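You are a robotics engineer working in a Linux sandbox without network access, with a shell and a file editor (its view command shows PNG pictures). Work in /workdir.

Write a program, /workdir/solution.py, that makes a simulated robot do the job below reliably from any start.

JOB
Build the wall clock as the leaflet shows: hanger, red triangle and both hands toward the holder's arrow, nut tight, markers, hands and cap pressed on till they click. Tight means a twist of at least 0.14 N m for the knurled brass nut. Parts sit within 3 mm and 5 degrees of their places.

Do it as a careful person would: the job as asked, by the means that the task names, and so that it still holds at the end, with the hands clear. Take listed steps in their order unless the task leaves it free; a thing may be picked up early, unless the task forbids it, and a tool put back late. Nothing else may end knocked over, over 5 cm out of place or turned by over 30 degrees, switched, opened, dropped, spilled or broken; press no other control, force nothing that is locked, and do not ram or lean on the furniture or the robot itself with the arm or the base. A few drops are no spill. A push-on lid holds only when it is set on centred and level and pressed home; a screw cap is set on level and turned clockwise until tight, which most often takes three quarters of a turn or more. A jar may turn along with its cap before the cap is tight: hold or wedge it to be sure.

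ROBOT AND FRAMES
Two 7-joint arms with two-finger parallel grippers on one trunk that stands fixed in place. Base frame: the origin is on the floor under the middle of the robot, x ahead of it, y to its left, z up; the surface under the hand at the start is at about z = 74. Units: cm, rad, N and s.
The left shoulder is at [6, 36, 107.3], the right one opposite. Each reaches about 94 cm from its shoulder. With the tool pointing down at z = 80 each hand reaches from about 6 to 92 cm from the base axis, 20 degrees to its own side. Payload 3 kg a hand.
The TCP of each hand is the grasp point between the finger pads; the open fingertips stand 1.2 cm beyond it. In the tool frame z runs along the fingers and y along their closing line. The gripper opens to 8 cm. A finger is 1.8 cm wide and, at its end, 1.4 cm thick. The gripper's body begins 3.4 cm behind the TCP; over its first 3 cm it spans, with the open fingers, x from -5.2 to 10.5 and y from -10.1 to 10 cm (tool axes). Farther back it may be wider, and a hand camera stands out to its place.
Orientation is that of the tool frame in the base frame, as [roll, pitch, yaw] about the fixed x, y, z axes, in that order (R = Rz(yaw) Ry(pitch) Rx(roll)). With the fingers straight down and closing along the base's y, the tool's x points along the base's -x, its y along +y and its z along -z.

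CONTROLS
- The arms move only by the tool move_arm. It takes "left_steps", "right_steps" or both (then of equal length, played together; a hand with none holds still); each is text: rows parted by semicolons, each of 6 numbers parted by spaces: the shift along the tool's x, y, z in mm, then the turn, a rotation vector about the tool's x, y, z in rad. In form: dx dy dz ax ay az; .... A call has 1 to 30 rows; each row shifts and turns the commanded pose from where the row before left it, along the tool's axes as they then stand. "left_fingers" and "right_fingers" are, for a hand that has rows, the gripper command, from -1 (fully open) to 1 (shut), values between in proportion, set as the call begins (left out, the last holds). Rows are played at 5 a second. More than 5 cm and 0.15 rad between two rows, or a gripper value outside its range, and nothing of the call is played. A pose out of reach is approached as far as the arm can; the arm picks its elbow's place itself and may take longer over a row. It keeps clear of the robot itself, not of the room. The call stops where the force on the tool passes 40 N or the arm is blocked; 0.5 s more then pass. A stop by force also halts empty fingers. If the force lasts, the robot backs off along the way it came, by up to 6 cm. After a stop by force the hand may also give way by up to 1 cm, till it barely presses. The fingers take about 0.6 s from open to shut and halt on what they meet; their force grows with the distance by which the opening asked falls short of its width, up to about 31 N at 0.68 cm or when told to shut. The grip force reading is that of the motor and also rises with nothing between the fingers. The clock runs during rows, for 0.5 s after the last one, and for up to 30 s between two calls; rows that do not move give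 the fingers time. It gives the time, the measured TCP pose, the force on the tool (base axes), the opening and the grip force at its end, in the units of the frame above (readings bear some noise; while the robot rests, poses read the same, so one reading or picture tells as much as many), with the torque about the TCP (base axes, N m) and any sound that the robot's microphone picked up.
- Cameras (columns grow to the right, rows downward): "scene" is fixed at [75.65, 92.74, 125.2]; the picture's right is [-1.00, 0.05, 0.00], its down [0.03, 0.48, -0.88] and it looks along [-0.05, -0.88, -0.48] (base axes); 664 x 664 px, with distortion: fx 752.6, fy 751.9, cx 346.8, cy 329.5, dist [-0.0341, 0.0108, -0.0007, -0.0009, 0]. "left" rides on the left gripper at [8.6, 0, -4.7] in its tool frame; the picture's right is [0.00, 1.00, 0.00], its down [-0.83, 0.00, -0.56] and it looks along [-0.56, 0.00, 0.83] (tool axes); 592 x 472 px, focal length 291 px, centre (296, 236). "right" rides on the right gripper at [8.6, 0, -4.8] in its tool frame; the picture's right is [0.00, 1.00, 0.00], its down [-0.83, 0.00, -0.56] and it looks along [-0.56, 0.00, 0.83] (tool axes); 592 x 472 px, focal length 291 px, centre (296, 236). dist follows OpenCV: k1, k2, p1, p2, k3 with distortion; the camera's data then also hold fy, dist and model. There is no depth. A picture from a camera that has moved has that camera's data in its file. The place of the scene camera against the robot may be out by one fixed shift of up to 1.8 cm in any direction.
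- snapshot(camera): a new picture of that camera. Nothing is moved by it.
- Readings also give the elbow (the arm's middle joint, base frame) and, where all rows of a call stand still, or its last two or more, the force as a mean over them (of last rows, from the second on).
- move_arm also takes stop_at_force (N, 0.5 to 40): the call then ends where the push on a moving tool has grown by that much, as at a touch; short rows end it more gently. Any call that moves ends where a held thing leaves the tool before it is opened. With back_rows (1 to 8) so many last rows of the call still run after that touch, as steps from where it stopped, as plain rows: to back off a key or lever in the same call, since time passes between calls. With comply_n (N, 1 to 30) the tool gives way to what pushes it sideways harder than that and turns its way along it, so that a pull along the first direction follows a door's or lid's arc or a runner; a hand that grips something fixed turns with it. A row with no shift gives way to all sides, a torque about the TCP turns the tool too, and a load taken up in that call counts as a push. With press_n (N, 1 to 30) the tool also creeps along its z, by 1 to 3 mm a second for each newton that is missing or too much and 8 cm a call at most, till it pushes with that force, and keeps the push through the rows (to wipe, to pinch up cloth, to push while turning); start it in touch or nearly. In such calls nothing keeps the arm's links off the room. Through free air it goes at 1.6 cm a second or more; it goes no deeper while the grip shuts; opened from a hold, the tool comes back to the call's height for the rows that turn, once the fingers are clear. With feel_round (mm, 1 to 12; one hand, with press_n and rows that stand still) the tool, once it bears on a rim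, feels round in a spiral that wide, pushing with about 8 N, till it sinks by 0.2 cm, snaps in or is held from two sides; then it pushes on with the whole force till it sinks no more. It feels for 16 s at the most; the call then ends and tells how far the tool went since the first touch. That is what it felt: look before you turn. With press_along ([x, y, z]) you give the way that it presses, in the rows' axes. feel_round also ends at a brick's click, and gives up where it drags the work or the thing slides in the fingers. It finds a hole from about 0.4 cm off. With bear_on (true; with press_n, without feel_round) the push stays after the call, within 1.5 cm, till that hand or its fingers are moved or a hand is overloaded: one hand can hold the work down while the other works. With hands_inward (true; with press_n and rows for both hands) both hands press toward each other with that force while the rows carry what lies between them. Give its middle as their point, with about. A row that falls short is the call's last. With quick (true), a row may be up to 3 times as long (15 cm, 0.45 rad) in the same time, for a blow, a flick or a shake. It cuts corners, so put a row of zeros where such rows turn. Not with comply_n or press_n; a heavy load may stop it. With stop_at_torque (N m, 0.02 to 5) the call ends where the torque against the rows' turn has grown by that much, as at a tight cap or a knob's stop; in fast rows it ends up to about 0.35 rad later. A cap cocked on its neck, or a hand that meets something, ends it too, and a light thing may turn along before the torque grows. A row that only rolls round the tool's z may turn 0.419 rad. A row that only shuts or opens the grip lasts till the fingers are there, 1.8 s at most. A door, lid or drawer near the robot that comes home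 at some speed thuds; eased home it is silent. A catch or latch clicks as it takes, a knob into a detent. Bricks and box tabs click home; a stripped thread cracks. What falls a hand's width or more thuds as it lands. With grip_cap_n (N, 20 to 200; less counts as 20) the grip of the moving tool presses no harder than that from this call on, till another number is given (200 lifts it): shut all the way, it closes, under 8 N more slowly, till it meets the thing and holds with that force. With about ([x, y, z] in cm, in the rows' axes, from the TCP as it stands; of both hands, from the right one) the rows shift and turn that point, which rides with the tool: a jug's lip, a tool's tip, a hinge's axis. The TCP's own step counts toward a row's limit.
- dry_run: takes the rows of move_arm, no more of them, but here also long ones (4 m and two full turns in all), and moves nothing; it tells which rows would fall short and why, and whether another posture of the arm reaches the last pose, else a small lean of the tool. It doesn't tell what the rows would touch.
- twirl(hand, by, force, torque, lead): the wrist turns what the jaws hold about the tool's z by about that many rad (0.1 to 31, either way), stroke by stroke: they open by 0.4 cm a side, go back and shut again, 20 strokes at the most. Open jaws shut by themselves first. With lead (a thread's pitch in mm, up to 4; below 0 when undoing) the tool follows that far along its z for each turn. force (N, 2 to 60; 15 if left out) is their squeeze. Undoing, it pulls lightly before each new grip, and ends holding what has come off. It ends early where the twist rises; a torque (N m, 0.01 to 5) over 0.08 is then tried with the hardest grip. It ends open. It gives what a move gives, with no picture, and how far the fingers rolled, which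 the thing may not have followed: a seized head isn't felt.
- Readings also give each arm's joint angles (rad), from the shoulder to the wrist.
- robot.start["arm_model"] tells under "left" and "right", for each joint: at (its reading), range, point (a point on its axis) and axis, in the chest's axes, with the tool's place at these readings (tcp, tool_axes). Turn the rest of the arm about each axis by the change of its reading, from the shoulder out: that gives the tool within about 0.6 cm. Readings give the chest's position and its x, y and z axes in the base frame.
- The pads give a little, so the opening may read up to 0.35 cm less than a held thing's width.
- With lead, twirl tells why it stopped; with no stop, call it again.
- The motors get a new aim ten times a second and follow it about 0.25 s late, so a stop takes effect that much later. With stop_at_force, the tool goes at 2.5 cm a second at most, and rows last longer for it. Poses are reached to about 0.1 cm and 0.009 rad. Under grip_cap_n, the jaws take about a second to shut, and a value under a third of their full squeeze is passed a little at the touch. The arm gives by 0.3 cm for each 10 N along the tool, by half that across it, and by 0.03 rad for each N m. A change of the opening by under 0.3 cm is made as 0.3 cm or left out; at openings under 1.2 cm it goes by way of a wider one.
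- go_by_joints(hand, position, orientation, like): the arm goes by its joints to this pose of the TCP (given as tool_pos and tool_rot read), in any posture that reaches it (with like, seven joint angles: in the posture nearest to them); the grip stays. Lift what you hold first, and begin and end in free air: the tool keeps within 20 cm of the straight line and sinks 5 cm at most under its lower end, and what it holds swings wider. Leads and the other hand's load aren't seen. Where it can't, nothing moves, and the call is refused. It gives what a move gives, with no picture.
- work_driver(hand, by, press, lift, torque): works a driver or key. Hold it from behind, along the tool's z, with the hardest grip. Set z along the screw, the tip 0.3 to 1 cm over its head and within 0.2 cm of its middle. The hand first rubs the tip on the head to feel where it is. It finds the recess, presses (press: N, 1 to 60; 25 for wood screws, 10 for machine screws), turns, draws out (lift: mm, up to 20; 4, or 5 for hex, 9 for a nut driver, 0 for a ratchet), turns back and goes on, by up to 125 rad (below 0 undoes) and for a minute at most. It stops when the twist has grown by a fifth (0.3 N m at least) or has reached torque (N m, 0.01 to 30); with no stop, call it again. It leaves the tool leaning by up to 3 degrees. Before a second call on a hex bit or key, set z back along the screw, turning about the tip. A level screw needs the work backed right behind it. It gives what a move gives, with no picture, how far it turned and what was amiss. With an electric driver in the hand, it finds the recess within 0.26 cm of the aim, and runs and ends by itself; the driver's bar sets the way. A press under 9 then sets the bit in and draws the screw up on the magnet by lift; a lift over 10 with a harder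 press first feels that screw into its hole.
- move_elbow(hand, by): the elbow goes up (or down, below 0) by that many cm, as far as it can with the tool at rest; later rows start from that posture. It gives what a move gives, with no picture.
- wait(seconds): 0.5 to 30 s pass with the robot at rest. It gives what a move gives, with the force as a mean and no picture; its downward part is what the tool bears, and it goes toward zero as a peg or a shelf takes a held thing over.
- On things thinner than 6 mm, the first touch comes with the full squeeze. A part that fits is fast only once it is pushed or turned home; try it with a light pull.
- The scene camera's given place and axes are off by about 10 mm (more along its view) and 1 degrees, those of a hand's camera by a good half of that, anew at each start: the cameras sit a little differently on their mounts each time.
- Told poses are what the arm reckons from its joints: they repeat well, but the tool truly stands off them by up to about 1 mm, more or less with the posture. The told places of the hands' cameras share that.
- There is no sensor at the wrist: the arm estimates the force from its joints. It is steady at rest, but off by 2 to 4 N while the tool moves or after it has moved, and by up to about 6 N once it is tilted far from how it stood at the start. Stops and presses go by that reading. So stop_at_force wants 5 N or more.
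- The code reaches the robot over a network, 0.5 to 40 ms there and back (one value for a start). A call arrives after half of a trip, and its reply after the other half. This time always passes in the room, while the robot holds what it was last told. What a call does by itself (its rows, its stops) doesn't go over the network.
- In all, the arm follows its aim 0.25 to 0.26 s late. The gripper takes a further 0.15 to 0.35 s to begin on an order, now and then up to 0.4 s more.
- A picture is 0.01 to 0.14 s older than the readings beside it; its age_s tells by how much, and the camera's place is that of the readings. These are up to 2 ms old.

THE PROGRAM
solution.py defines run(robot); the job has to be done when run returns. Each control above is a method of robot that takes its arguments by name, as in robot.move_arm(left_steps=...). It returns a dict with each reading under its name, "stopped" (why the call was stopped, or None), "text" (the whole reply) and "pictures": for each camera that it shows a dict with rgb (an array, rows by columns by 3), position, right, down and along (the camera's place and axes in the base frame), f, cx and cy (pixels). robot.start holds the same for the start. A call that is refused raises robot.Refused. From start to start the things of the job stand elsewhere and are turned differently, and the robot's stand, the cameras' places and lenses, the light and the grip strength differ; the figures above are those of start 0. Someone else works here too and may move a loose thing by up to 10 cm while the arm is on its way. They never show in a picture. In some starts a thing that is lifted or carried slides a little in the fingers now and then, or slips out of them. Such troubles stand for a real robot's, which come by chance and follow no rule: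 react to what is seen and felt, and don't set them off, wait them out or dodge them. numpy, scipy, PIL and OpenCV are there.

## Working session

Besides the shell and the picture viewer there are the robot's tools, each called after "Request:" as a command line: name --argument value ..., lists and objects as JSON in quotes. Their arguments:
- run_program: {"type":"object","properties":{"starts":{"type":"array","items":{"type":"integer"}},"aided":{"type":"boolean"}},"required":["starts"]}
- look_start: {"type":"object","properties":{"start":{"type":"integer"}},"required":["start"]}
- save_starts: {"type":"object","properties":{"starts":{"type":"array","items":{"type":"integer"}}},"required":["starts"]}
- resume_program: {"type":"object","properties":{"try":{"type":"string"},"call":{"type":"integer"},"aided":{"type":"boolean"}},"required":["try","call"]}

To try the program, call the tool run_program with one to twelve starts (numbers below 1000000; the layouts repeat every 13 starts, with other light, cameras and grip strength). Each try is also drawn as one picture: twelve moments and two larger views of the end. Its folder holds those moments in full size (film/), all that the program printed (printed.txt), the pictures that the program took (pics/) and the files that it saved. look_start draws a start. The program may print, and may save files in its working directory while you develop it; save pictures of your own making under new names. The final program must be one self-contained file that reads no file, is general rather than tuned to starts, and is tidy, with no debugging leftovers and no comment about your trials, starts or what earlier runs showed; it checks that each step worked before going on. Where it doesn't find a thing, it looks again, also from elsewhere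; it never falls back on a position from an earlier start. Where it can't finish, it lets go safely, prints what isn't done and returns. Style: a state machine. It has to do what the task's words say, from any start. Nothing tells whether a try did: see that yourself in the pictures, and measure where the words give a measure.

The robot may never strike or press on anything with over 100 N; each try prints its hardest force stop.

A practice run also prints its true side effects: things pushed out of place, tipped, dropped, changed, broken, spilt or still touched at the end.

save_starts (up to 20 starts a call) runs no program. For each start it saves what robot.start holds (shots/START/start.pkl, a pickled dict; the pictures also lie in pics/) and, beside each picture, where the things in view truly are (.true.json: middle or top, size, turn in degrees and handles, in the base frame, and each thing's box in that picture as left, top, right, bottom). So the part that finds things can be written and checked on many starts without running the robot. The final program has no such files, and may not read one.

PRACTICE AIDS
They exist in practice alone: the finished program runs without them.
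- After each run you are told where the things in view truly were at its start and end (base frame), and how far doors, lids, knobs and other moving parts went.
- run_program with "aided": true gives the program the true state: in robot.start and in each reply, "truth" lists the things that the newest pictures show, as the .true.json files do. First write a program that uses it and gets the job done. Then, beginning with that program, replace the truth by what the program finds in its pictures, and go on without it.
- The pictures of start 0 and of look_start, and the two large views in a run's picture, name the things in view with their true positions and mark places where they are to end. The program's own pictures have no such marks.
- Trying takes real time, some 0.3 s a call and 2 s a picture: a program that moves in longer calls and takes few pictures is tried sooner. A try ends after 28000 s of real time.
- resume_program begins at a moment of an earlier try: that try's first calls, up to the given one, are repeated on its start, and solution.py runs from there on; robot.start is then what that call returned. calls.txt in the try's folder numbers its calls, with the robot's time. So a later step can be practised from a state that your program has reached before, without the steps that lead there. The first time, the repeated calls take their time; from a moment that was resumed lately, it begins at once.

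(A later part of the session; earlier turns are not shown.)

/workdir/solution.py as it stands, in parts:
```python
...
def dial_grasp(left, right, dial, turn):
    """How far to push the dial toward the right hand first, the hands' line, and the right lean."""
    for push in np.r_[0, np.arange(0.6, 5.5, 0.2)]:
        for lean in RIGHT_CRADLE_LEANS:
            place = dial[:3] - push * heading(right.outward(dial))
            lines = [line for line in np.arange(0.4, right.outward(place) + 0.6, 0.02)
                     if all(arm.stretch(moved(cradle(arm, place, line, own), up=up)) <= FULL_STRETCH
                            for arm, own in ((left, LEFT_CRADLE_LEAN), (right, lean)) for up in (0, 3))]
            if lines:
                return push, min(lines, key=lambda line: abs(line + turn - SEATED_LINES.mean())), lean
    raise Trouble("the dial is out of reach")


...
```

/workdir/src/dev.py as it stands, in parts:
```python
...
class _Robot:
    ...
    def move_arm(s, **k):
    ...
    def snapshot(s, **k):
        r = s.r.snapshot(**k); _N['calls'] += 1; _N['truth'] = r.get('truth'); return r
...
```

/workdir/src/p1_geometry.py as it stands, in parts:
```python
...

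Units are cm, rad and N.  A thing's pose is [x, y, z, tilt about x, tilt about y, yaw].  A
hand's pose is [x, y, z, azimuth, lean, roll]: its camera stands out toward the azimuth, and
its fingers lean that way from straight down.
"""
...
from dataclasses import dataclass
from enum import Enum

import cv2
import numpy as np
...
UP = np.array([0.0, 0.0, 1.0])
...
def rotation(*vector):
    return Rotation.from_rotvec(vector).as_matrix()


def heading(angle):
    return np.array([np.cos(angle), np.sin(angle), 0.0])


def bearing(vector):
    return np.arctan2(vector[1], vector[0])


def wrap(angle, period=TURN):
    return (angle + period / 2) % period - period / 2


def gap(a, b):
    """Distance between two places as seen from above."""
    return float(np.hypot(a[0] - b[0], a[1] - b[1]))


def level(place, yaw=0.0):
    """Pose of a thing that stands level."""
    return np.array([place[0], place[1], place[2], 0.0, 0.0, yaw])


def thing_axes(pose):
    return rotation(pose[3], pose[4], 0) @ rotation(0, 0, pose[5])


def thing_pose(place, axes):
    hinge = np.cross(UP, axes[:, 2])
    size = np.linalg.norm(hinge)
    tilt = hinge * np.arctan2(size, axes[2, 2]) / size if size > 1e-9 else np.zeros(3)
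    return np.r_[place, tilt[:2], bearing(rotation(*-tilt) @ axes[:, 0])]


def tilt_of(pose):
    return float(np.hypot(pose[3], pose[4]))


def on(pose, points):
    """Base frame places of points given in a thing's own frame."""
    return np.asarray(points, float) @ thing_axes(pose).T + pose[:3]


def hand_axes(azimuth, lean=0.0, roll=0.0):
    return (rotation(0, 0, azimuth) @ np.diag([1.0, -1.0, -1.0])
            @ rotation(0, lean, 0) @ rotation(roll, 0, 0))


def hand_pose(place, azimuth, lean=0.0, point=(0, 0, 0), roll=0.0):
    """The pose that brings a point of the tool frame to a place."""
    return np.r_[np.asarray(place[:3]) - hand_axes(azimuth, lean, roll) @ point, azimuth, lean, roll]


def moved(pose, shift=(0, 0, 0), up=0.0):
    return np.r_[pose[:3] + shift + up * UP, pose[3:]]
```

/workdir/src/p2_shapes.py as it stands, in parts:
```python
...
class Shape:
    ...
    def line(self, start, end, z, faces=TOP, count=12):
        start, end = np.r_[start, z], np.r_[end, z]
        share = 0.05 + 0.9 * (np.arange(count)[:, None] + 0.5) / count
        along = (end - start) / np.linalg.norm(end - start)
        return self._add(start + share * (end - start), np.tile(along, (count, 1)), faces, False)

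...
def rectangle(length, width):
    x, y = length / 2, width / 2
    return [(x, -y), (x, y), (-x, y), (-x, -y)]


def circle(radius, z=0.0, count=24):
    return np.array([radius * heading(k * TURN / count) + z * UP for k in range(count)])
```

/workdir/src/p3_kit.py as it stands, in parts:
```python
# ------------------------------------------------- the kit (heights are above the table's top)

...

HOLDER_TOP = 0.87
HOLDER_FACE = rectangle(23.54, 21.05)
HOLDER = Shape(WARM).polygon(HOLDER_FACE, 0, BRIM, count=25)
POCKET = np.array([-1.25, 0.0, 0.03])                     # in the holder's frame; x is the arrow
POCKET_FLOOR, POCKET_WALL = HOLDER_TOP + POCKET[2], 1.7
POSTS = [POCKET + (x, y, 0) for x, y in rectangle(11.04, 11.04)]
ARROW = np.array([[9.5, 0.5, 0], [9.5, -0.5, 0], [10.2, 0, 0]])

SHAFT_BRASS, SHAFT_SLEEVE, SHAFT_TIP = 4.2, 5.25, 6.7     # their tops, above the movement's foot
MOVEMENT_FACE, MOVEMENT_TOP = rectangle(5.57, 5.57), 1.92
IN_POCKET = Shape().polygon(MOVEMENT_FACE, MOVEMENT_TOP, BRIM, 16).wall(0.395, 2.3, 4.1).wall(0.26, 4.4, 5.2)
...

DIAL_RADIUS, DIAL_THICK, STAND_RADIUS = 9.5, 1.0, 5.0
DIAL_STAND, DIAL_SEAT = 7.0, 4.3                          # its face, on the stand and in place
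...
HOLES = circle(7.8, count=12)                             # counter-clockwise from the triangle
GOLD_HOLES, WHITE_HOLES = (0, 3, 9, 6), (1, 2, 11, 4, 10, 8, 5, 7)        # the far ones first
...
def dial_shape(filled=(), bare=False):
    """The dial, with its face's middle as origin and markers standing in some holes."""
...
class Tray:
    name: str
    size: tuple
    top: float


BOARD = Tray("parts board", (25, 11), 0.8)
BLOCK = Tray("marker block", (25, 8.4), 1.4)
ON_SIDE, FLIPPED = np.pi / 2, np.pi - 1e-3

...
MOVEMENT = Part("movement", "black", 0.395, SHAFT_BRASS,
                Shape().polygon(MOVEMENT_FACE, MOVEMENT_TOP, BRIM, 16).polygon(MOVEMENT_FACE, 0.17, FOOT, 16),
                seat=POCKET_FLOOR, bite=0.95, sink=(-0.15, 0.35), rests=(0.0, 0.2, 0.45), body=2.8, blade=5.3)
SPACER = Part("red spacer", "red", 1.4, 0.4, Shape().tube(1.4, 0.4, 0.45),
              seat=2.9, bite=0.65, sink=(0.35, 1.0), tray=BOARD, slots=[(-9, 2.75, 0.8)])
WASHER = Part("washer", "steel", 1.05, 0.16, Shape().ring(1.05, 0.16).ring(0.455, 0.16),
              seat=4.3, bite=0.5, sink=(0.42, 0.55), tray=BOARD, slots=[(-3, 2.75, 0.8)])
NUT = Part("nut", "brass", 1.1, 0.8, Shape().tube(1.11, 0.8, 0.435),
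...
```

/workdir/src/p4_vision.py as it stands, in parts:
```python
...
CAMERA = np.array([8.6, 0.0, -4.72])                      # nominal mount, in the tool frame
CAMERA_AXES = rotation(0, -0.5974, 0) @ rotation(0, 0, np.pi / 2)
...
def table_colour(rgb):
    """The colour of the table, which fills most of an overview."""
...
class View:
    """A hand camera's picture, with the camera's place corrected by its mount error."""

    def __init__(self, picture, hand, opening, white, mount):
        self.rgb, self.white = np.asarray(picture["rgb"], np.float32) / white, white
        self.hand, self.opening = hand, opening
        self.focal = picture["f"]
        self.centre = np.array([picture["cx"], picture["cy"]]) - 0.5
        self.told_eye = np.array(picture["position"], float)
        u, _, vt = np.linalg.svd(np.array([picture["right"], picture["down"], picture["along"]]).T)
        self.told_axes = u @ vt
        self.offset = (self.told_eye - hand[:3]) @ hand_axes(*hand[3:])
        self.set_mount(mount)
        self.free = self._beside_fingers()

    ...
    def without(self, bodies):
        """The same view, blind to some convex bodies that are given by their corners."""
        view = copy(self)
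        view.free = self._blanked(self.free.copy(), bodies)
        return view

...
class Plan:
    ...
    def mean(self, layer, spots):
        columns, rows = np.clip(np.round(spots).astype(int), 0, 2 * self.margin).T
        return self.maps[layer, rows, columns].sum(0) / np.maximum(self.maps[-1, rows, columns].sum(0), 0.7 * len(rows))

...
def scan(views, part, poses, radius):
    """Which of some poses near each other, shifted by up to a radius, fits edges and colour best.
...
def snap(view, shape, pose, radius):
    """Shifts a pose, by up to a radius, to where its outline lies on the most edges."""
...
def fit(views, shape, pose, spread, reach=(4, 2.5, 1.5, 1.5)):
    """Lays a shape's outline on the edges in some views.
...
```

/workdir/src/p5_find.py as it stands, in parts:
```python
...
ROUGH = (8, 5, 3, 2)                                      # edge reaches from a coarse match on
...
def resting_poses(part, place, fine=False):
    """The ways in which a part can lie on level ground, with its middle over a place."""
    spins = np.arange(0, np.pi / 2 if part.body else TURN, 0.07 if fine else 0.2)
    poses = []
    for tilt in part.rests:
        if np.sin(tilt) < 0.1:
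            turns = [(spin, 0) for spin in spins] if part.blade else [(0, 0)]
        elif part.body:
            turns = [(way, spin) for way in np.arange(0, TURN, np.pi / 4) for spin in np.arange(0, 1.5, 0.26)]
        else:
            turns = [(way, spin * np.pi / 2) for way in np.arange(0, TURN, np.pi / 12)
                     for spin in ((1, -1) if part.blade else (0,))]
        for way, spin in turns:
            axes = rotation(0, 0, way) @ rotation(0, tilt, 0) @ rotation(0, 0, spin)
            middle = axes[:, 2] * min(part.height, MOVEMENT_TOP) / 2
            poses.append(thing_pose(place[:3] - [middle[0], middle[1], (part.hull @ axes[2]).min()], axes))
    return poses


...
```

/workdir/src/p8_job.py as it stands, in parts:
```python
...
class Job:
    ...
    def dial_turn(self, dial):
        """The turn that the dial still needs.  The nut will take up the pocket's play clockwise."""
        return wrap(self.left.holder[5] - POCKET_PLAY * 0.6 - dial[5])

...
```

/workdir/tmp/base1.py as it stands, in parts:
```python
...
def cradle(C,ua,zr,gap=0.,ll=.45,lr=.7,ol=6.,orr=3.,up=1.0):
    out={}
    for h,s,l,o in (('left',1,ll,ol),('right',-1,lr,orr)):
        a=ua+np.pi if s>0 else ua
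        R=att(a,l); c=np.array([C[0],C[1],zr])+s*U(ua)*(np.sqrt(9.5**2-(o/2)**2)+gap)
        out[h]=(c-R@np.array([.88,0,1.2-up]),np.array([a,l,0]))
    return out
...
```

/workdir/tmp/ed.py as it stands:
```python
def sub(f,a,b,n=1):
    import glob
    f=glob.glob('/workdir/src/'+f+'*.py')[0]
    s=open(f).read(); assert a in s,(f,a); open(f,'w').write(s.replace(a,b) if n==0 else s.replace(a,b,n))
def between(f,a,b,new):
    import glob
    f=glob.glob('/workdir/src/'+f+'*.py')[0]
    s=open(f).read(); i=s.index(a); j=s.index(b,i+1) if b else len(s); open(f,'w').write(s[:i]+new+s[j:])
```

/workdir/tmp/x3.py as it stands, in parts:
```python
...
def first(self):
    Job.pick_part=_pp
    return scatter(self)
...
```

```bash
cd /workdir && cat > src/p6_arms.py <<'E'
# ----------------------------------------------------------------------------------- the arms

FULL_GRIP, SOFT_GRIP = 200, 20
FULL_STRETCH = 70.7
STILL = np.zeros(6)


class Trouble(Exception):
    """A step did not go as meant; a fresh look may mend it."""


def tip_depth(lean):
    """How far the lowest point of the fingertips lies under the TCP."""
    return 0.5 * abs(np.sin(lean)) + 0.8 * np.cos(lean) + 0.4


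def rows_between(start, end, count):
    """Rows for move_arm that lead a hand evenly from one pose to another."""
    rows, axes = [], hand_axes(*start[3:])
    for pose in np.linspace(start, end, count + 1)[1:]:
        after = hand_axes(*pose[3:])
        rows.append(np.r_[10 * (end - start)[:3] @ axes / count, Rotation.from_matrix(axes.T @ after).as_rotvec()])
        axes = after
    return rows


def as_text(rows):
    return "; ".join(" ".join(f"{x:.5f}" for x in row) for row in rows)


class Link:
    """The robot, its latest readings, and the sounds heard since they were last cleared."""

    def __init__(self, robot):
        self.robot, self.reply, self.sounds = robot, robot.start, ""

    def play(self, rows, **options):
        """Plays rows for some arms together; returns why they were stopped, if they were."""
        for k in range(0, max(map(len, rows.values())), 30):
            steps = {f"{arm.side}_steps": as_text(own[k:k + 30]) for arm, own in rows.items()}
            self.reply = self.robot.move_arm(**steps, **options)
            self.sounds += f" {self.reply.get('heard') or ''}"
            if self.reply["stopped"]:
                return self.reply["stopped"]
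        return None

    def follow(self, paths, step=4.5, swing=0.13, rest=1, **options):
        """Leads some arms together from where they are through lists of poses."""
        rows = {arm: [] for arm in paths}
        now = {arm: arm.pose for arm in paths}
        for poses in zip(*paths.values()):
            ways = np.array([pose - now[arm] for arm, pose in zip(paths, poses)])
            count = int(max(np.linalg.norm(ways[:, :3], axis=1).max() / step,
                            np.linalg.norm(ways[:, 3:], axis=1).max() / swing)) + 1
            for arm, pose in zip(paths, poses):
                rows[arm] += rows_between(now[arm], pose, count)
                now[arm] = pose
        return self.play({arm: own + [STILL] * rest for arm, own in rows.items()}, **options)

    def clicked(self):
        return "snap" in self.sounds or "click" in self.sounds


class Arm:
    """One arm with its camera."""

    def __init__(self, link, side):
        self.link, self.side = link, side
        self.sign = 1 if side == "left" else -1
        self.shift = -74.0 * UP           # from its readings to the frame that both arms share
        self.shoulder = np.array([6.0, 36.0 * self.sign, 107.3]) + self.shift
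        self.white, self.mount = None, np.zeros(6)
        self.first_joints = self.reading("joint angles")
        self.cramped = False

    def reading(self, name):
        return np.array(self.link.reply[f"{self.side}_{name}"], float)

    @property
    def pose(self):
        place = self.reading("tool_pos") + self.shift
        azimuth, lean, roll = attitude(Rotation.from_euler("xyz", self.reading("tool_rot")).as_matrix())
        wound = self.outward(place) + self.sign * np.pi + self.reading("joint angles")[6]
        return np.r_[place, wound + wrap(azimuth - wound), lean, roll]

    @property
    def opening(self):
        return float(self.reading("opening"))

    @property
    def squeezes(self):
        return self.reading("grasp_force") > 2

    @property
    def load(self):
        """The upward force on the tool."""
        return self.reading("wrist_force")[2]

    # reach

    def outward(self, place):
        return bearing(place[:3] - self.shoulder)

    def wound(self, pose):
        """The same pose, with its azimuth counted within the wrist's range."""
        middle = self.outward(pose) + self.sign * 2.36
        return np.r_[pose[:3], middle + wrap(pose[3] - middle), pose[4:]]

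    def stretch(self, pose):
        """How far the wrist joint lies from the shoulder."""
        along = hand_axes(*pose[3:])[:, 2]
        back = self.shoulder - (pose[:3] - 20.7 * along)
        return np.hypot(np.sqrt(back @ back - (back @ along) ** 2) - 8.8, back @ along)

    def reaches(self, pose):
        forearm = (0.9 * heading(self.outward(pose)) - 0.42 * UP) @ hand_axes(*pose[3:])
        turn = pose[3] - self.outward(pose)
        wrist = turn + wrap(bearing(forearm) - turn) - self.sign * 2.36
        return abs(wrist) <= 2.8 and self.stretch(pose) <= FULL_STRETCH

    def drawn_in(self, pose):
        """A pose, moved toward the shoulder by as much as it is out of reach."""
        return moved(pose, -1.1 * max(0, self.stretch(pose) - FULL_STRETCH) * heading(self.outward(pose)))

    def route(self, start, goal, step, swing=0.12):
        """Poses from a start to a goal, all within reach."""
        count = int(max(np.linalg.norm((goal - start)[:3]) / step, np.linalg.norm((goal - start)[3:]) / swing)) + 1
        return np.array([start, *map(self.drawn_in, np.linspace(start, goal, count + 1)[1:-1]), goal])

    def could_go(self, *poses):
        """Asks the robot whether the arm can go on through some poses."""
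        rows, now = [], self.pose
        for pose in poses:
            way = self.route(now, pose, 15, 0.6)
            rows += [rows_between(start, end, 1)[0] for start, end in zip(way, way[1:])]
            now = pose
        reply = self.link.robot.dry_run(**{f"{self.side}_steps": as_text(rows[:30])})
        return f"{self.side} hand would fall short" not in reply

    # motions

    def fingers(self, opening):
        return {} if opening is None else {f"{self.side}_fingers": 1 - min(opening, 8.0) / 4}

    def go(self, *poses, opening=None, **options):
        """Moves through free air."""
        stopped = self.link.follow({self: poses}, **self.fingers(opening), **options)
        if stopped:
            raise Trouble(f"the {self.side} arm was stopped: {stopped}")
        if np.linalg.norm((self.pose - poses[-1])[:3]) > 1.5:
            self.cramped = True
            raise Trouble(f"the {self.side} arm fell short")

    def travel(self, goal, above=12.0, **options):
        """Moves up to a height, across, and down."""
        way = self.route(self.pose, goal, 4.0)
        way[:, 2] = np.maximum(way[:, 2], above)
        self.go(*way, goal, rest=2, **options)

    def rise(self, by):
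        self.go(moved(self.pose, up=by), step=1.5)

    def approach(self, goal, step=0.4):
        """Moves gently to where nothing should be in the way."""
        self.go(goal, step=step, stop_at_force=12)

    def sink(self, depth, force=6):
        """Moves straight down; returns whether something was in the way."""
        return bool(self.link.follow({self: [moved(self.pose, up=-depth)]}, step=0.12, stop_at_force=force))

    def nudge(self, down):
        """Shifts the commanded pose down, whatever the hand bears on."""
        now = self.pose
        return self.link.play({self: rows_between(now, moved(now, up=-down), 1) + [STILL] * 2})

    def press(self, idle, limit):
        """Bears down harder and harder till something clicks."""
        for down in [0.4] + [0.16] * 10:
            if self.link.clicked() or self.load - idle > limit or self.nudge(down):
                break
        return self.link.clicked()

    def ease(self, idle):
        """Backs off till the hand hardly presses."""
        for _ in range(4):
            if self.load - idle > 4:
                self.nudge(-0.035 * (self.load - idle))

    def feel(self, width, force):
        """Feels round, in a spiral of that width, for the hole under what is held."""
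        down = -UP @ hand_axes(*self.pose[3:])
        self.link.play({self: [STILL] * 3}, press_n=force, feel_round=10 * width, press_along=down.tolist())

    def twist(self, angle, step, **options):
        """Rolls the hand round its fingers; clockwise from above where they point down."""
        count = int(abs(angle) / step + 0.999)
        if abs(angle) > 0.02:
            self.link.play({self: [np.r_[np.zeros(5), angle / count]] * count + [STILL] * 2}, **options)

    def grip(self, force=FULL_GRIP, opening=0.0):
        self.link.play({self: [STILL] * 8}, grip_cap_n=force, **self.fingers(opening))

    def open(self, opening):
        self.link.play({self: [STILL] * 4}, **self.fingers(opening))

    def withdraw(self):
        """Lets go and backs out along the fingers."""
        if self.squeezes and self.opening > 0.3:
            self.open(self.opening + 1.2)
        now = self.pose
        if now[2] < 12:
            back = moved(now, -3.5 * hand_axes(*now[3:])[:, 2])
            self.go(back, moved(back, up=4), step=1.5)

    def unbend(self):
        """Takes up its first posture again, after it fell short."""
        if self.cramped:
            self.cramped = False
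            self.rise(max(0, 16 - self.pose[2]))
            self.link.reply = self.link.robot.go_by_joints(
                hand=self.side, position=[55, 34 * self.sign, 102], orientation=[np.pi, 0, np.pi],
                like=self.first_joints.tolist())

    def park(self):
        now, place = self.pose, np.array([50.0, 50.0 * self.sign, 28.0])
        if gap(now, place) > 2:
            pose = hand_pose(place, now[3])
            self.travel(pose if self.reaches(pose) else hand_pose(place, self.outward(place)), above=20)

    # seeing

    def viewpoint(self, target, distance, azimuth, lean=0.6, roll=0.0, aside=0.0):
        """The pose that shows a target from a distance; with a lean of 0.6 it looks straight down."""
        sight = rotation(0, aside, 0) @ CAMERA_AXES[:, 2]
        return self.drawn_in(hand_pose(target, azimuth, lean, CAMERA + distance * sight, roll))

    def look(self):
        picture = self.link.robot.snapshot(camera=self.side)["pictures"][self.side]
        white = table_colour(picture["rgb"]) if self.white is None else self.white
        return View(picture, self.shift, self.pose, self.opening, white, self.mount)


class Hold:
    """A part in a hand: its place and axes in the tool frame."""

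    def __init__(self, arm, part, width, hand, pose):
        self.arm, self.part, self.width = arm, part, width
        self.update(hand, pose)
        self.place[1] = 0.0

    def update(self, hand, pose):
        axes = hand_axes(*hand[3:])
        self.place, self.axes = (pose[:3] - hand[:3]) @ axes, axes.T @ thing_axes(pose)

    def pose_at(self, hand):
        axes = hand_axes(*hand[3:])
        return thing_pose(hand[:3] + axes @ self.place, axes @ self.axes)

    @property
    def pose(self):
        return self.pose_at(self.arm.pose)

    @property
    def firm(self):
        return self.arm.squeezes and -0.5 < self.arm.opening - self.width < 0.2

    @property
    def lean(self):
        """The hand's lean at which the part is upright."""
        return np.arctan2(self.axes[0, 2], -self.axes[2, 2])

    def hand_for(self, seat, azimuth):
        """The hand's pose that sets the part on a seat; a part with a blade decides the azimuth."""
        if self.part.blade:
            azimuth = seat[5] - bearing(hand_axes(0, self.lean) @ self.axes[:, 0])
        return self.arm.wound(hand_pose(seat, azimuth, self.lean, self.place))

    def look(self, view):
        """Measures the part in the fingers, where it may have slid."""
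        expected, shape = self.pose, self.part.shape
        pose, support = fit([view], shape, expected, (0.08, 0.08, 0, 0, 0, 0.05), (3, 2, 1.5))
        for start in (expected, snap(view, shape, expected, 0.7)):
            other, share = fit([view], shape, start, (0.3, 0.3, 0.3, 0.15, 0.15, 0.15), ROUGH)
            if share > support + (0.12 if gap(pose, expected) < 0.15 else 0):
                pose, support = other, share
        if not self.firm or support < 0.4:
            raise Trouble(f"the {self.part.name} has slipped")
        self.update(view.hand, pose)

    def release(self):
        self.arm.open(self.width + 0.9)


class Cradle:
    """The open fingers of both hands as ramps under the dial's rim, their cameras facing its middle."""

    OPENINGS = {"left": 6.0, "right": 1.3}
    LEAN = 0.55

    def __init__(self, arms, middle, line, lean=LEAN):
        self.arms = arms
        self.middle = middle[:3]          # of the face of a dial that lies as meant
        self.line = line                  # from the right hand to the left one
        self.lean = lean                  # of the right hand, which reaches farther when it leans more
        self.seesaw = 0.0                 # how much higher the left hand stands

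    def pose(self, arm, slack=0.0, up=0.0):
        away = np.sqrt(DIAL_RADIUS ** 2 - (self.OPENINGS[arm.side] / 2) ** 2) - 0.1 + slack
        touch = self.middle + (up - DIAL_THICK) * UP + arm.sign * (away * heading(self.line) + self.seesaw * UP)
        azimuth, lean = (self.line + np.pi, self.LEAN) if arm.side == "left" else (self.line, self.lean)
        return hand_pose(touch, azimuth, lean, (0.88, 0, -0.4))

    def poses(self, slack=0.0, up=0.0):
        return [self.pose(arm, slack, up) for arm in self.arms]

    def move(self, *stations, step=0.3, **options):
        """Leads both hands through pairs of poses."""
        paths = dict(zip(self.arms, zip(*stations)))
        stopped = self.arms[0].link.follow(paths, step=step, swing=0.06 * max(step, 1), rest=2, **options)
        if stopped:
            raise Trouble(f"the hands were stopped: {stopped}")

    def settle(self, *offsets):
        """Goes gently through some (slack, up) offsets."""
        self.move(*(self.poses(*offset) for offset in offsets), stop_at_force=14)

    def sweep(self, middle, line, lean):
        """Carries the dial to another place, turning the hands' line."""
        start, end, stations = np.r_[self.middle, self.line, self.lean], np.r_[middle[:3], line, lean], []
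        for state in np.linspace(start, end, int(np.linalg.norm((end - start) * [1, 1, 1, 10, 15])) + 3)[1:]:
            self.middle, self.line, self.lean = state[:3], state[3], state[4]
            stations.append(self.poses())
        self.move(*stations, step=1.2)

    def leave(self):
        self.move(self.poses(1.2, 9), step=2)

    def look(self, expected):
        """The dial's pose, as the mean of what both cameras show."""
        return np.mean([sight_dial(arm, expected) for arm in self.arms], 0)


def sight_dial(arm, expected):
    view, shape = arm.look(), dial_shape(bare=True)
    pose, support = fit([view], shape, snap(view, shape, expected, 1.2), (0.5, 0.5, 0.5, 0.08, 0.08, 0.08), (14, 9) + ROUGH)
    if support < 0.45 or tilt_of(pose) > 0.15:
        raise Trouble("the dial does not lie level where it should")
    return pose


E
cat > src/p7_plan.py <<'E'
# ------------------------------------------------------------------------ what is on the table

def prism(pose, size, top, bottom=0.0, rounding=0.0):
    """An upright solid: x, y, yaw, half length, half width, corner radius, bottom and top."""
    return [pose[0], pose[1], pose[5], size[0] / 2, size[1] / 2, rounding, pose[2] + bottom, pose[2] + top]


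def pillar(place, radius, top, bottom=0.0):
    return prism(level(place), (2 * radius, 2 * radius), top, bottom, radius)


def part_solids(part, pose):
    solids = [pillar(pose, part.radius, SHAFT_TIP if part.body else part.height)]
    if part.blade:
        solids.append(prism(level(on(pose, (part.blade / 2, 0, 0)), pose[5]), (part.blade, 1.0), 0.25))
    if part.body:
        solids.append(prism(pose, (2 * part.body, 2 * part.body), MOVEMENT_TOP))
    return solids


def hand_balls(hand, opening):
    """Balls (x, y, z, radius) that cover a hand with a margin; the first eight are its fingertips."""
    finger = [(x, y, 0.8, 0.44) for x in (-0.5, 0.5) for y in (0.4, 1.0)]
    finger += [(x, 0.7, z, 0.7) for x in (-0.25, 0.25) for z in (0, -1)] + [(0, 1.5, -2.3, 1.25)]
    balls = [(x, side * (y + opening / 2), z, radius) for x, y, z, radius in finger for side in (1, -1)]
    balls += [(x, y, -4.45, 1.4) for x in (-1.6, 1.6) for y in np.arange(-9, 9.1, 1.5)]
    balls += [(-5.0, y, -4.7, 0.8) for y in np.arange(-4.2, 4.3, 1.05)]
    balls += [(x, y, z, 0.9) for x, z in ((9.5, -5.2), (7.8, -6.2), (10.9, -7.2)) for y in (-1.5, 0, 1.5)]
    balls = np.array(balls)
    balls[:, :3] = balls[:, :3] @ hand_axes(*hand[3:]).T + hand[:3]
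    return balls


class Room:
    """Solids that stand on the table."""

    def __init__(self, solids):
        self.solids = np.array([prism(np.zeros(6), (999, 999), 0, -9), *solids])
        self.bottoms, self.tops = self.solids[:, 6], self.solids[:, 7]

    def aside(self, points):
        """How far each point lies from each solid, as seen from above."""
        x, y, yaw, length, width, rounding = self.solids.T[:6]
        dx, dy = points[:, :1] - x, points[:, 1:2] - y
        along = np.abs(dx * np.cos(yaw) + dy * np.sin(yaw)) - length + rounding
        across = np.abs(dy * np.cos(yaw) - dx * np.sin(yaw)) - width + rounding
        return beyond(along, across) - rounding

    def clearance(self, balls):
        z = balls[:, 2:3]
        return (beyond(self.aside(balls), np.maximum(self.bottoms - z, z - self.tops)) - balls[:, 3:]).min()

    def headroom(self, balls, margin):
        """How far some balls must rise to pass over everything near them."""
        near = self.aside(balls) < balls[:, 3:] + margin
        return (np.where(near, self.tops, 0).max(1) + margin + balls[:, 3] - balls[:, 2]).max()

    def floors(self, place, reach):
        """The heights of the broad surfaces within reach of a place."""
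        aside = self.aside(np.array([place]))[0]
        buried = max(self.tops[(aside < -reach) & (self.bottoms < 1)])
        broad = (aside < reach) & (self.solids[:, 3:5].min(1) > 2) & (self.tops >= buried)
        return np.unique(self.tops[broad].round(1))

    def bodies(self, floor):
        """The corners of the solids that rise above a floor."""
        ring = circle(1.0)[:, :2]
        for x, y, yaw, length, width, rounding, bottom, top in self.solids[self.tops > floor + 0.2]:
            outline = np.sign(ring.round(6)) * [length - rounding, width - rounding] + (rounding + 0.1) * ring
            yield np.vstack([on(level((x, y, z), yaw), np.c_[outline, 0 * ring[:, 0]]) for z in (max(bottom, floor), top)])


def beyond(a, b):
    """The signed distance from a corner, given those from its two sides."""
    return np.hypot(np.maximum(a, 0), np.maximum(b, 0)) + np.minimum(np.maximum(a, b), 0)


class Bench:
    """The poses of the things as they were last seen."""

    def __init__(self):
        self.holder = self.stand = self.dial = None
        self.movement = None              # once it is in its pocket
        self.dial_on = False
        self.trays = {}
        self.stock = {}                   # by kind, the parts that wait to be picked
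        self.fitted = []                  # (part, hole) of what is on the dial

    @property
    def filled(self):
        return [hole for _, hole in self.fitted if hole is not None]

    def seat(self, part, hole=None):
        """Where a part is to end."""
        if self.dial_on:
            place = on(self.dial, np.zeros(3) if hole is None else HOLES[hole]) + (part.seat - DIAL_SEAT) * UP
            return level(place, self.holder[5] + wrap(self.dial[5] - self.holder[5]) / 2)
        foot = on(self.holder, POCKET) if self.movement is None else self.movement[:3]
        return level(foot + (part.seat - POCKET_FLOOR) * UP, self.holder[5])

    def dial_turn(self):
        """The turn that the dial still needs.  The nut will take up the pocket's play clockwise."""
        return wrap(self.holder[5] - 0.6 * POCKET_PLAY - self.dial[5])

    def room(self, without=None):
        pocket = level(on(self.holder, POCKET), self.holder[5])
        solids = [prism(self.holder, HOLDER_SIZE, 0, -HOLDER_TOP), prism(self.holder, CLAMPS, 0, -HOLDER_TOP),
                  prism(pocket, (POCKET_WIDTH,) * 2, POCKET_WALL - POCKET_FLOOR),
                  *(pillar(place, 0.65, POST_TOP - POCKET_FLOOR) for place in on(self.holder, POSTS))]
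        if self.dial is not None:
            solids += [pillar(self.dial, DIAL_RADIUS, 0, -DIAL_THICK), pillar(self.stand, STAND_RADIUS, -DIAL_THICK, -DIAL_STAND)]
        for tray, pose in self.trays.items():
            solids += [prism(pose, tray.size, 0, -tray.top)]
            solids += [prism(level(on(pose, bar), pose[5]), BAR, 0, -bar[2]) for bar in tray.bars]
        parts = [(part, pose) for part, poses in self.stock.items() for pose in poses if pose is not without]
        parts += [(part, self.seat(part, hole)) for part, hole in self.fitted]
        parts += [] if self.movement is None else [(MOVEMENT, self.movement)]
        return Room(solids + [solid for part, pose in parts for solid in part_solids(part, pose)])

    def sight(self, view):
        """Measures the topmost of holder, movement and dial, and returns whether it is seen in place."""
        if self.dial_on:
            name, shape, z, spread = "dial", dial_shape(self.filled), DIAL_SEAT, (0.3, 0.3, 0.1, 0.003, 0.003, 0.05)
        elif self.movement is not None:
            name, shape, z, spread = "movement", IN_POCKET, POCKET_FLOOR, (0.3, 0.3, 0.01, 0, 0, 0.05)
        else:
            name, shape, z, spread = "holder", HOLDER, HOLDER_TOP, (0.1, 0.1, 0.05, 0, 0, 0)
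        before = getattr(self, name)
        pose, support = fit([view], shape, level((*before[:2], z), before[5]), spread, ROUGH)
        if support > 0.45:
            setattr(self, name, pose)
        return support > 0.45

    def find_stray(self, views, part, place, radius, fine=False):
        """The likeliest pose of a part that lies loose near a place, and its score."""
        room, best = self.room(), (None, 0.0)
        rings = [on(self.dial, HOLES[k] + circle(1.25 if k in GOLD_HOLES else 0.7)) for k in range(12)]
        for floor in room.floors(place, radius):
            blind = [view.without([*room.bodies(floor), *rings]) for view in views]
            pose, score = scan(blind, part, resting_poses(part, np.r_[place[:2], floor], fine), radius)
            if score > best[1] and floor in room.floors(pose, part.extent):
                best = (pose, score)
        return best


# ----------------------------------------------------------------------------------- planning

SPINS = np.arange(-12, 12) * np.pi / 12
PART_LEAN = 0.35                          # shows the held part and its seat well
SEAT_LEANS = (-0.25, 1.25)
TABLE_LEANS = np.linspace(-0.55, 0.84, 9)
SPARE_PLACES = [np.array([x, y, 0.0]) for x in range(60, 83, 3) for y in range(-42, 49, 3)]
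SEATED_LINES = np.radians([62, 72])       # of the cradle at the holder: in reach, clear of its posts


@dataclass
class Grasp:
    hold: Hold
    pose: np.ndarray                      # the part's
    hand: np.ndarray
    way: np.ndarray                       # from there to where the hand comes from and leaves
    opening: float
    grazing: bool                         # the fingertips go down to the ground


def pinches(part, pose):
    """Ways to take a part between the pads: cost, the hand's pose, and the width there."""
    if tilt_of(pose) > 0.25 and not part.blade:
        pose = np.r_[pose[:5], bearing(pose[3:5]) - np.pi / 2]
    axes, upright = thing_axes(pose), tilt_of(pose) < 0.25 or part.body
    for spin in SPINS:
        for lean in PART_LEAN + np.arange(-45, 45) * 0.07:
            own = axes @ hand_axes(spin, lean)
            if own[2, 2] > -0.35 or abs(own[2, 1]) > 0.45 or part.blade and not upright and abs(np.sin(spin)) > 0.3:
                continue
            if upright and (abs(lean) < 0.65 or part.body):
                place = on(pose, (part.height - part.bite + tip_depth(lean)) * UP)
            else:
                place = on(pose, (part.height - 0.45 * min(part.bite, part.height)) * UP) - 0.55 * own[:, 2]
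            cost = abs(lean - PART_LEAN * (not part.body)) + 2 * abs(own[2, 1])
            cost += 0.1 * abs(abs(spin) - np.pi / 4) * (part.blade and part.clicks)
            yield cost, np.r_[place, attitude(own)], 2 * part.radius
    if abs(axes[2, 2]) < 0.3:             # on its side it can also be taken end to end
        middle = on(pose, (part.height - part.pin) / 2 * UP)
        for azimuth in bearing(axes[:, 2]) + np.array([-1, 1]) * np.pi / 2:
            for lean in TABLE_LEANS:
                yield 4 + abs(lean), hand_pose(middle, azimuth, lean, (0, 0, 0.55)), part.height + part.pin


def grasps(room, arms, part, pose):
    """The pinches that an arm reaches and that touch nothing else, the best first."""
    found = []
    for cost, hand, width in pinches(part, pose):
        own = hand_axes(*hand[3:])
        for extra, slack, way in ((0, 1.3, 2 * UP), (0.2, 0.6, 2 * UP), (0.5, 0.6, -4 * own[:, 2])):
            balls = hand_balls(hand, width + slack)
            lift = max(0, 1e-3 - room.clearance(balls[:8]))
            passing = np.vstack([balls + np.r_[shift + lift * UP, 0] for shift in (0, way / 2, way, way + 3 * UP)])
            if lift < 0.45 and room.clearance(passing) >= 0:
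                for arm in arms:
                    wound = arm.wound(moved(hand, up=lift))
                    if arm.reaches(wound) and arm.reaches(moved(wound, way, up=3)):
                        grasp = Grasp(Hold(arm, part, width, wound, pose), pose, wound, way, width + slack,
                                      lift > 0.3 and part.height < 0.3)
                        found.append((cost + extra + lift + 0.03 * abs(wound[3] - arm.outward(wound))
                                      + 0.1 * arms.index(arm), grasp))
                break
    return [grasp for _, grasp in sorted(found, key=lambda choice: choice[0])]


def placement(room, hold, seats):
    """A hole and a pose of the hand that set a held part on, if there are any."""
    arm, part = hold.arm, hold.part
    if SEAT_LEANS[0] < hold.lean < SEAT_LEANS[1] and abs(hold.axes[1, 2]) < 0.3:
        for turn in sorted(SPINS, key=abs)[:1 if part.blade else None]:
            for hole, seat in seats.items():
                hand = hold.hand_for(moved(seat, up=part.sink[1]), arm.outward(seat) + turn)
                if arm.reaches(hand) and room.clearance(hand_balls(hand, hold.width + 0.9)) >= 0:
                    return hole, hand
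    return None


def choose_grasp(room, arms, part, pose, seats):
    """A grasp that leads to a seat or, failing that, one with which the part can be laid down better."""
    choices = grasps(room, arms, part, pose)
    trials = 0
    for grasp in choices:
        placed = placement(room, grasp.hold, seats)
        if placed is not None and trials < 12:
            trials += 1
            if grasp.hold.arm.could_go(moved(grasp.hand, up=8), grasp.hand, moved(placed[1], up=4), placed[1]):
                return grasp, True
    for grasp in choices[:24]:
        if grasp.hold.arm.could_go(moved(grasp.hand, up=8), grasp.hand):
            return grasp, False
    raise Trouble(f"the {part.name} can't be reached")


def resting_place(room, hold):
    """The hand's pose that lays a held part on free table, as upright as may be."""
    arm, now, options = hold.arm, hold.arm.pose, []
    free = [place for place in SPARE_PLACES if room.headroom(np.array([[*place, hold.part.extent + 4]]), 0) < hold.part.extent + 4.1]
    for lean, roll in product([*TABLE_LEANS, np.clip(hold.lean, *TABLE_LEANS[[0, -1]])], (0, -0.35, 0.35)):
        axes = hand_axes(0, lean, roll) @ hold.axes
        low = (hold.part.hull @ axes[2]).min()
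        for place, turn in product(free, SPINS[::4]):
            cost = 3 * np.arccos(np.clip(axes[2, 2], -1, 1)) + abs(roll) + 0.1 * abs(turn)
            cost += 0.01 * gap(place, now) + 0.05 * max(0, gap(place, arm.shoulder) - 66)
            options.append((cost, place - low * UP, now[3] + turn, lean, roll))
    for _, place, azimuth, lean, roll in sorted(options, key=lambda option: option[0]):
        hand = arm.wound(hand_pose(place, azimuth, lean, hold.place, roll))
        balls = hand_balls(hand, hold.width + 1.3)
        lift = max(0, 1e-3 - room.clearance(balls[:8]))
        if lift < 0.35 and room.clearance(balls + [0, 0, lift, 0]) >= 0 and arm.reaches(hand) \
                and arm.could_go(moved(hand, up=4), hand):
            return moved(hand, up=lift)
    raise Trouble(f"there is no place to lay the {hold.part.name} down")


def low_route(room, hold, goal):
    """A way that carries a held part low, so that it would not fall far."""
    way = hold.arm.route(hold.arm.pose, goal, 1.8)
    heights = []
    for hand in way:
        pose, extent = hold.pose_at(hand), hold.part.extent + 0.5
        low = on(pose, hold.part.hull)[:, 2].min()
        balls = np.vstack([hand_balls(hand, hold.width), [*pose[:2], low + extent, extent]])
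        heights.append(hand[2] + max(room.headroom(balls, 1.0), 3.0 - low))
    way[:, 2] = maximum_filter1d(heights, 3)
    way[-1, 2] = max(way[-1, 2], goal[2])
    return [*way, goal]


def dial_grasp(arms, dial, turn):
    """How far to push the dial toward the right hand first, and the cradle that takes it there."""
    toward = -heading(arms[1].outward(dial))
    for push in np.r_[0, np.arange(0.6, 5.5, 0.2)]:
        for lean in (Cradle.LEAN, 0.62, 0.7, 0.76, 0.82, 0.87):
            cradles = [Cradle(arms, dial[:3] + push * toward, line, lean) for line in np.arange(0.5, bearing(-toward) + 0.6, 0.02)]
            cradles = [cradle for cradle in cradles
                       if all(arm.stretch(cradle.pose(arm, up=up)) <= FULL_STRETCH for arm in arms for up in (0, 3))]
            if cradles:
                return push * toward, min(cradles, key=lambda cradle: abs(cradle.line + turn - SEATED_LINES.mean()))
    raise Trouble("the dial is out of reach")


E
python - <<'E'
exec(open('/workdir/tmp/ed.py').read())
sub('p1','from enum import Enum\n','from enum import Enum\nfrom itertools import product\n')
sub('p1','''Units are cm, rad and N.  A thing's pose is [x, y, z, tilt about x, tilt about y, yaw].  A
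hand's pose is [x, y, z, azimuth, lean, roll]: its camera stands out toward the azimuth, and
its fingers lean that way from straight down.''','''Units are cm, rad and N; the axes are the base's, with z counted from the table's top.  A thing's
pose is [x, y, z, tilt about x, tilt about y, yaw].  A hand's pose is [x, y, z, azimuth, lean,
roll]: its camera stands out toward the azimuth, and its fingers lean that way from straight down.''')
sub('p1','''    return Rotation.from_rotvec(vector).as_matrix()''','''    return cv2.Rodrigues(np.array(vector, float))[0]''')
sub('p1','''def hand_pose(''','''def attitude(axes):
    """Azimuth, lean and roll of a hand's axes."""
    return np.array([bearing(axes[:, 0]), np.arcsin(axes[2, 0]), np.arctan2(-axes[2, 1], -axes[2, 2])])


def hand_pose(''')
sub('p3',"# ------------------------------------------------- the kit (heights are above the table's top)","# ------------------------------------------------------------------------------------ the kit")
sub('p3','''HOLDER_TOP = 0.87
HOLDER_FACE = rectangle(23.54, 21.05)''','''HOLDER_SIZE, CLAMPS, HOLDER_TOP = (23.54, 21.05), (2.6, 26.0), 0.87
HOLDER_FACE = rectangle(*HOLDER_SIZE)''')
sub('p3','''POCKET_FLOOR, POCKET_WALL = HOLDER_TOP + POCKET[2], 1.7
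POSTS = [POCKET + (x, y, 0) for x, y in rectangle(11.04, 11.04)]''','''POCKET_WIDTH, POCKET_FLOOR, POCKET_WALL = 7.0, HOLDER_TOP + POCKET[2], 1.7
POCKET_PLAY = 0.033                                       # how far the movement can turn in it, either way
POSTS, POST_TOP = [POCKET + (x, y, 0) for x, y in rectangle(11.04, 11.04)], 3.25''')
sub('p3','9.5, 1.0, 5.0','9.5, 1.0, 4.2')
sub('p3','''    top: float


BOARD = Tray("parts board", (25, 11), 0.8)''','''    top: float
    bars: tuple = ()               # the middles of the tops of the bars that carry its flat parts


BAR = (0.8, 3.9)
BOARD = Tray("parts board", (25, 11), 0.8, bars=((-9, 2.75, 0.8), (-3, 2.75, 0.8)))''')
sub('p3','slots=[(-9, 2.75, 0.8)]','slots=BOARD.bars[:1]')
sub('p3','slots=[(-3, 2.75, 0.8)]','slots=BOARD.bars[1:]')
sub('p4','def __init__(self, picture, hand,','def __init__(self, picture, shift, hand,')
sub('p4','np.array(picture["position"], float)','picture["position"] + shift')
sub('p5','''    poses = []
    for tilt in part.rests:''','''    poses = [level(place)] if part.pin else []            # with its pin in a hole
    for tilt in part.rests:''')
E
grep -h "^   #1 \|joint" runs/028_start0/log.txt | head -3
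```

```text
   #1 l 28 [73.02 52.   97.94] F [1.7 0.6 1.3] tz 0.1 op 2.04 0.0 left=0.5
   #9 go_by_joints None
left_joint angles: [0.038, -0.204, -0.34, 2.428, -0.091, 0.906, -3.082]
```

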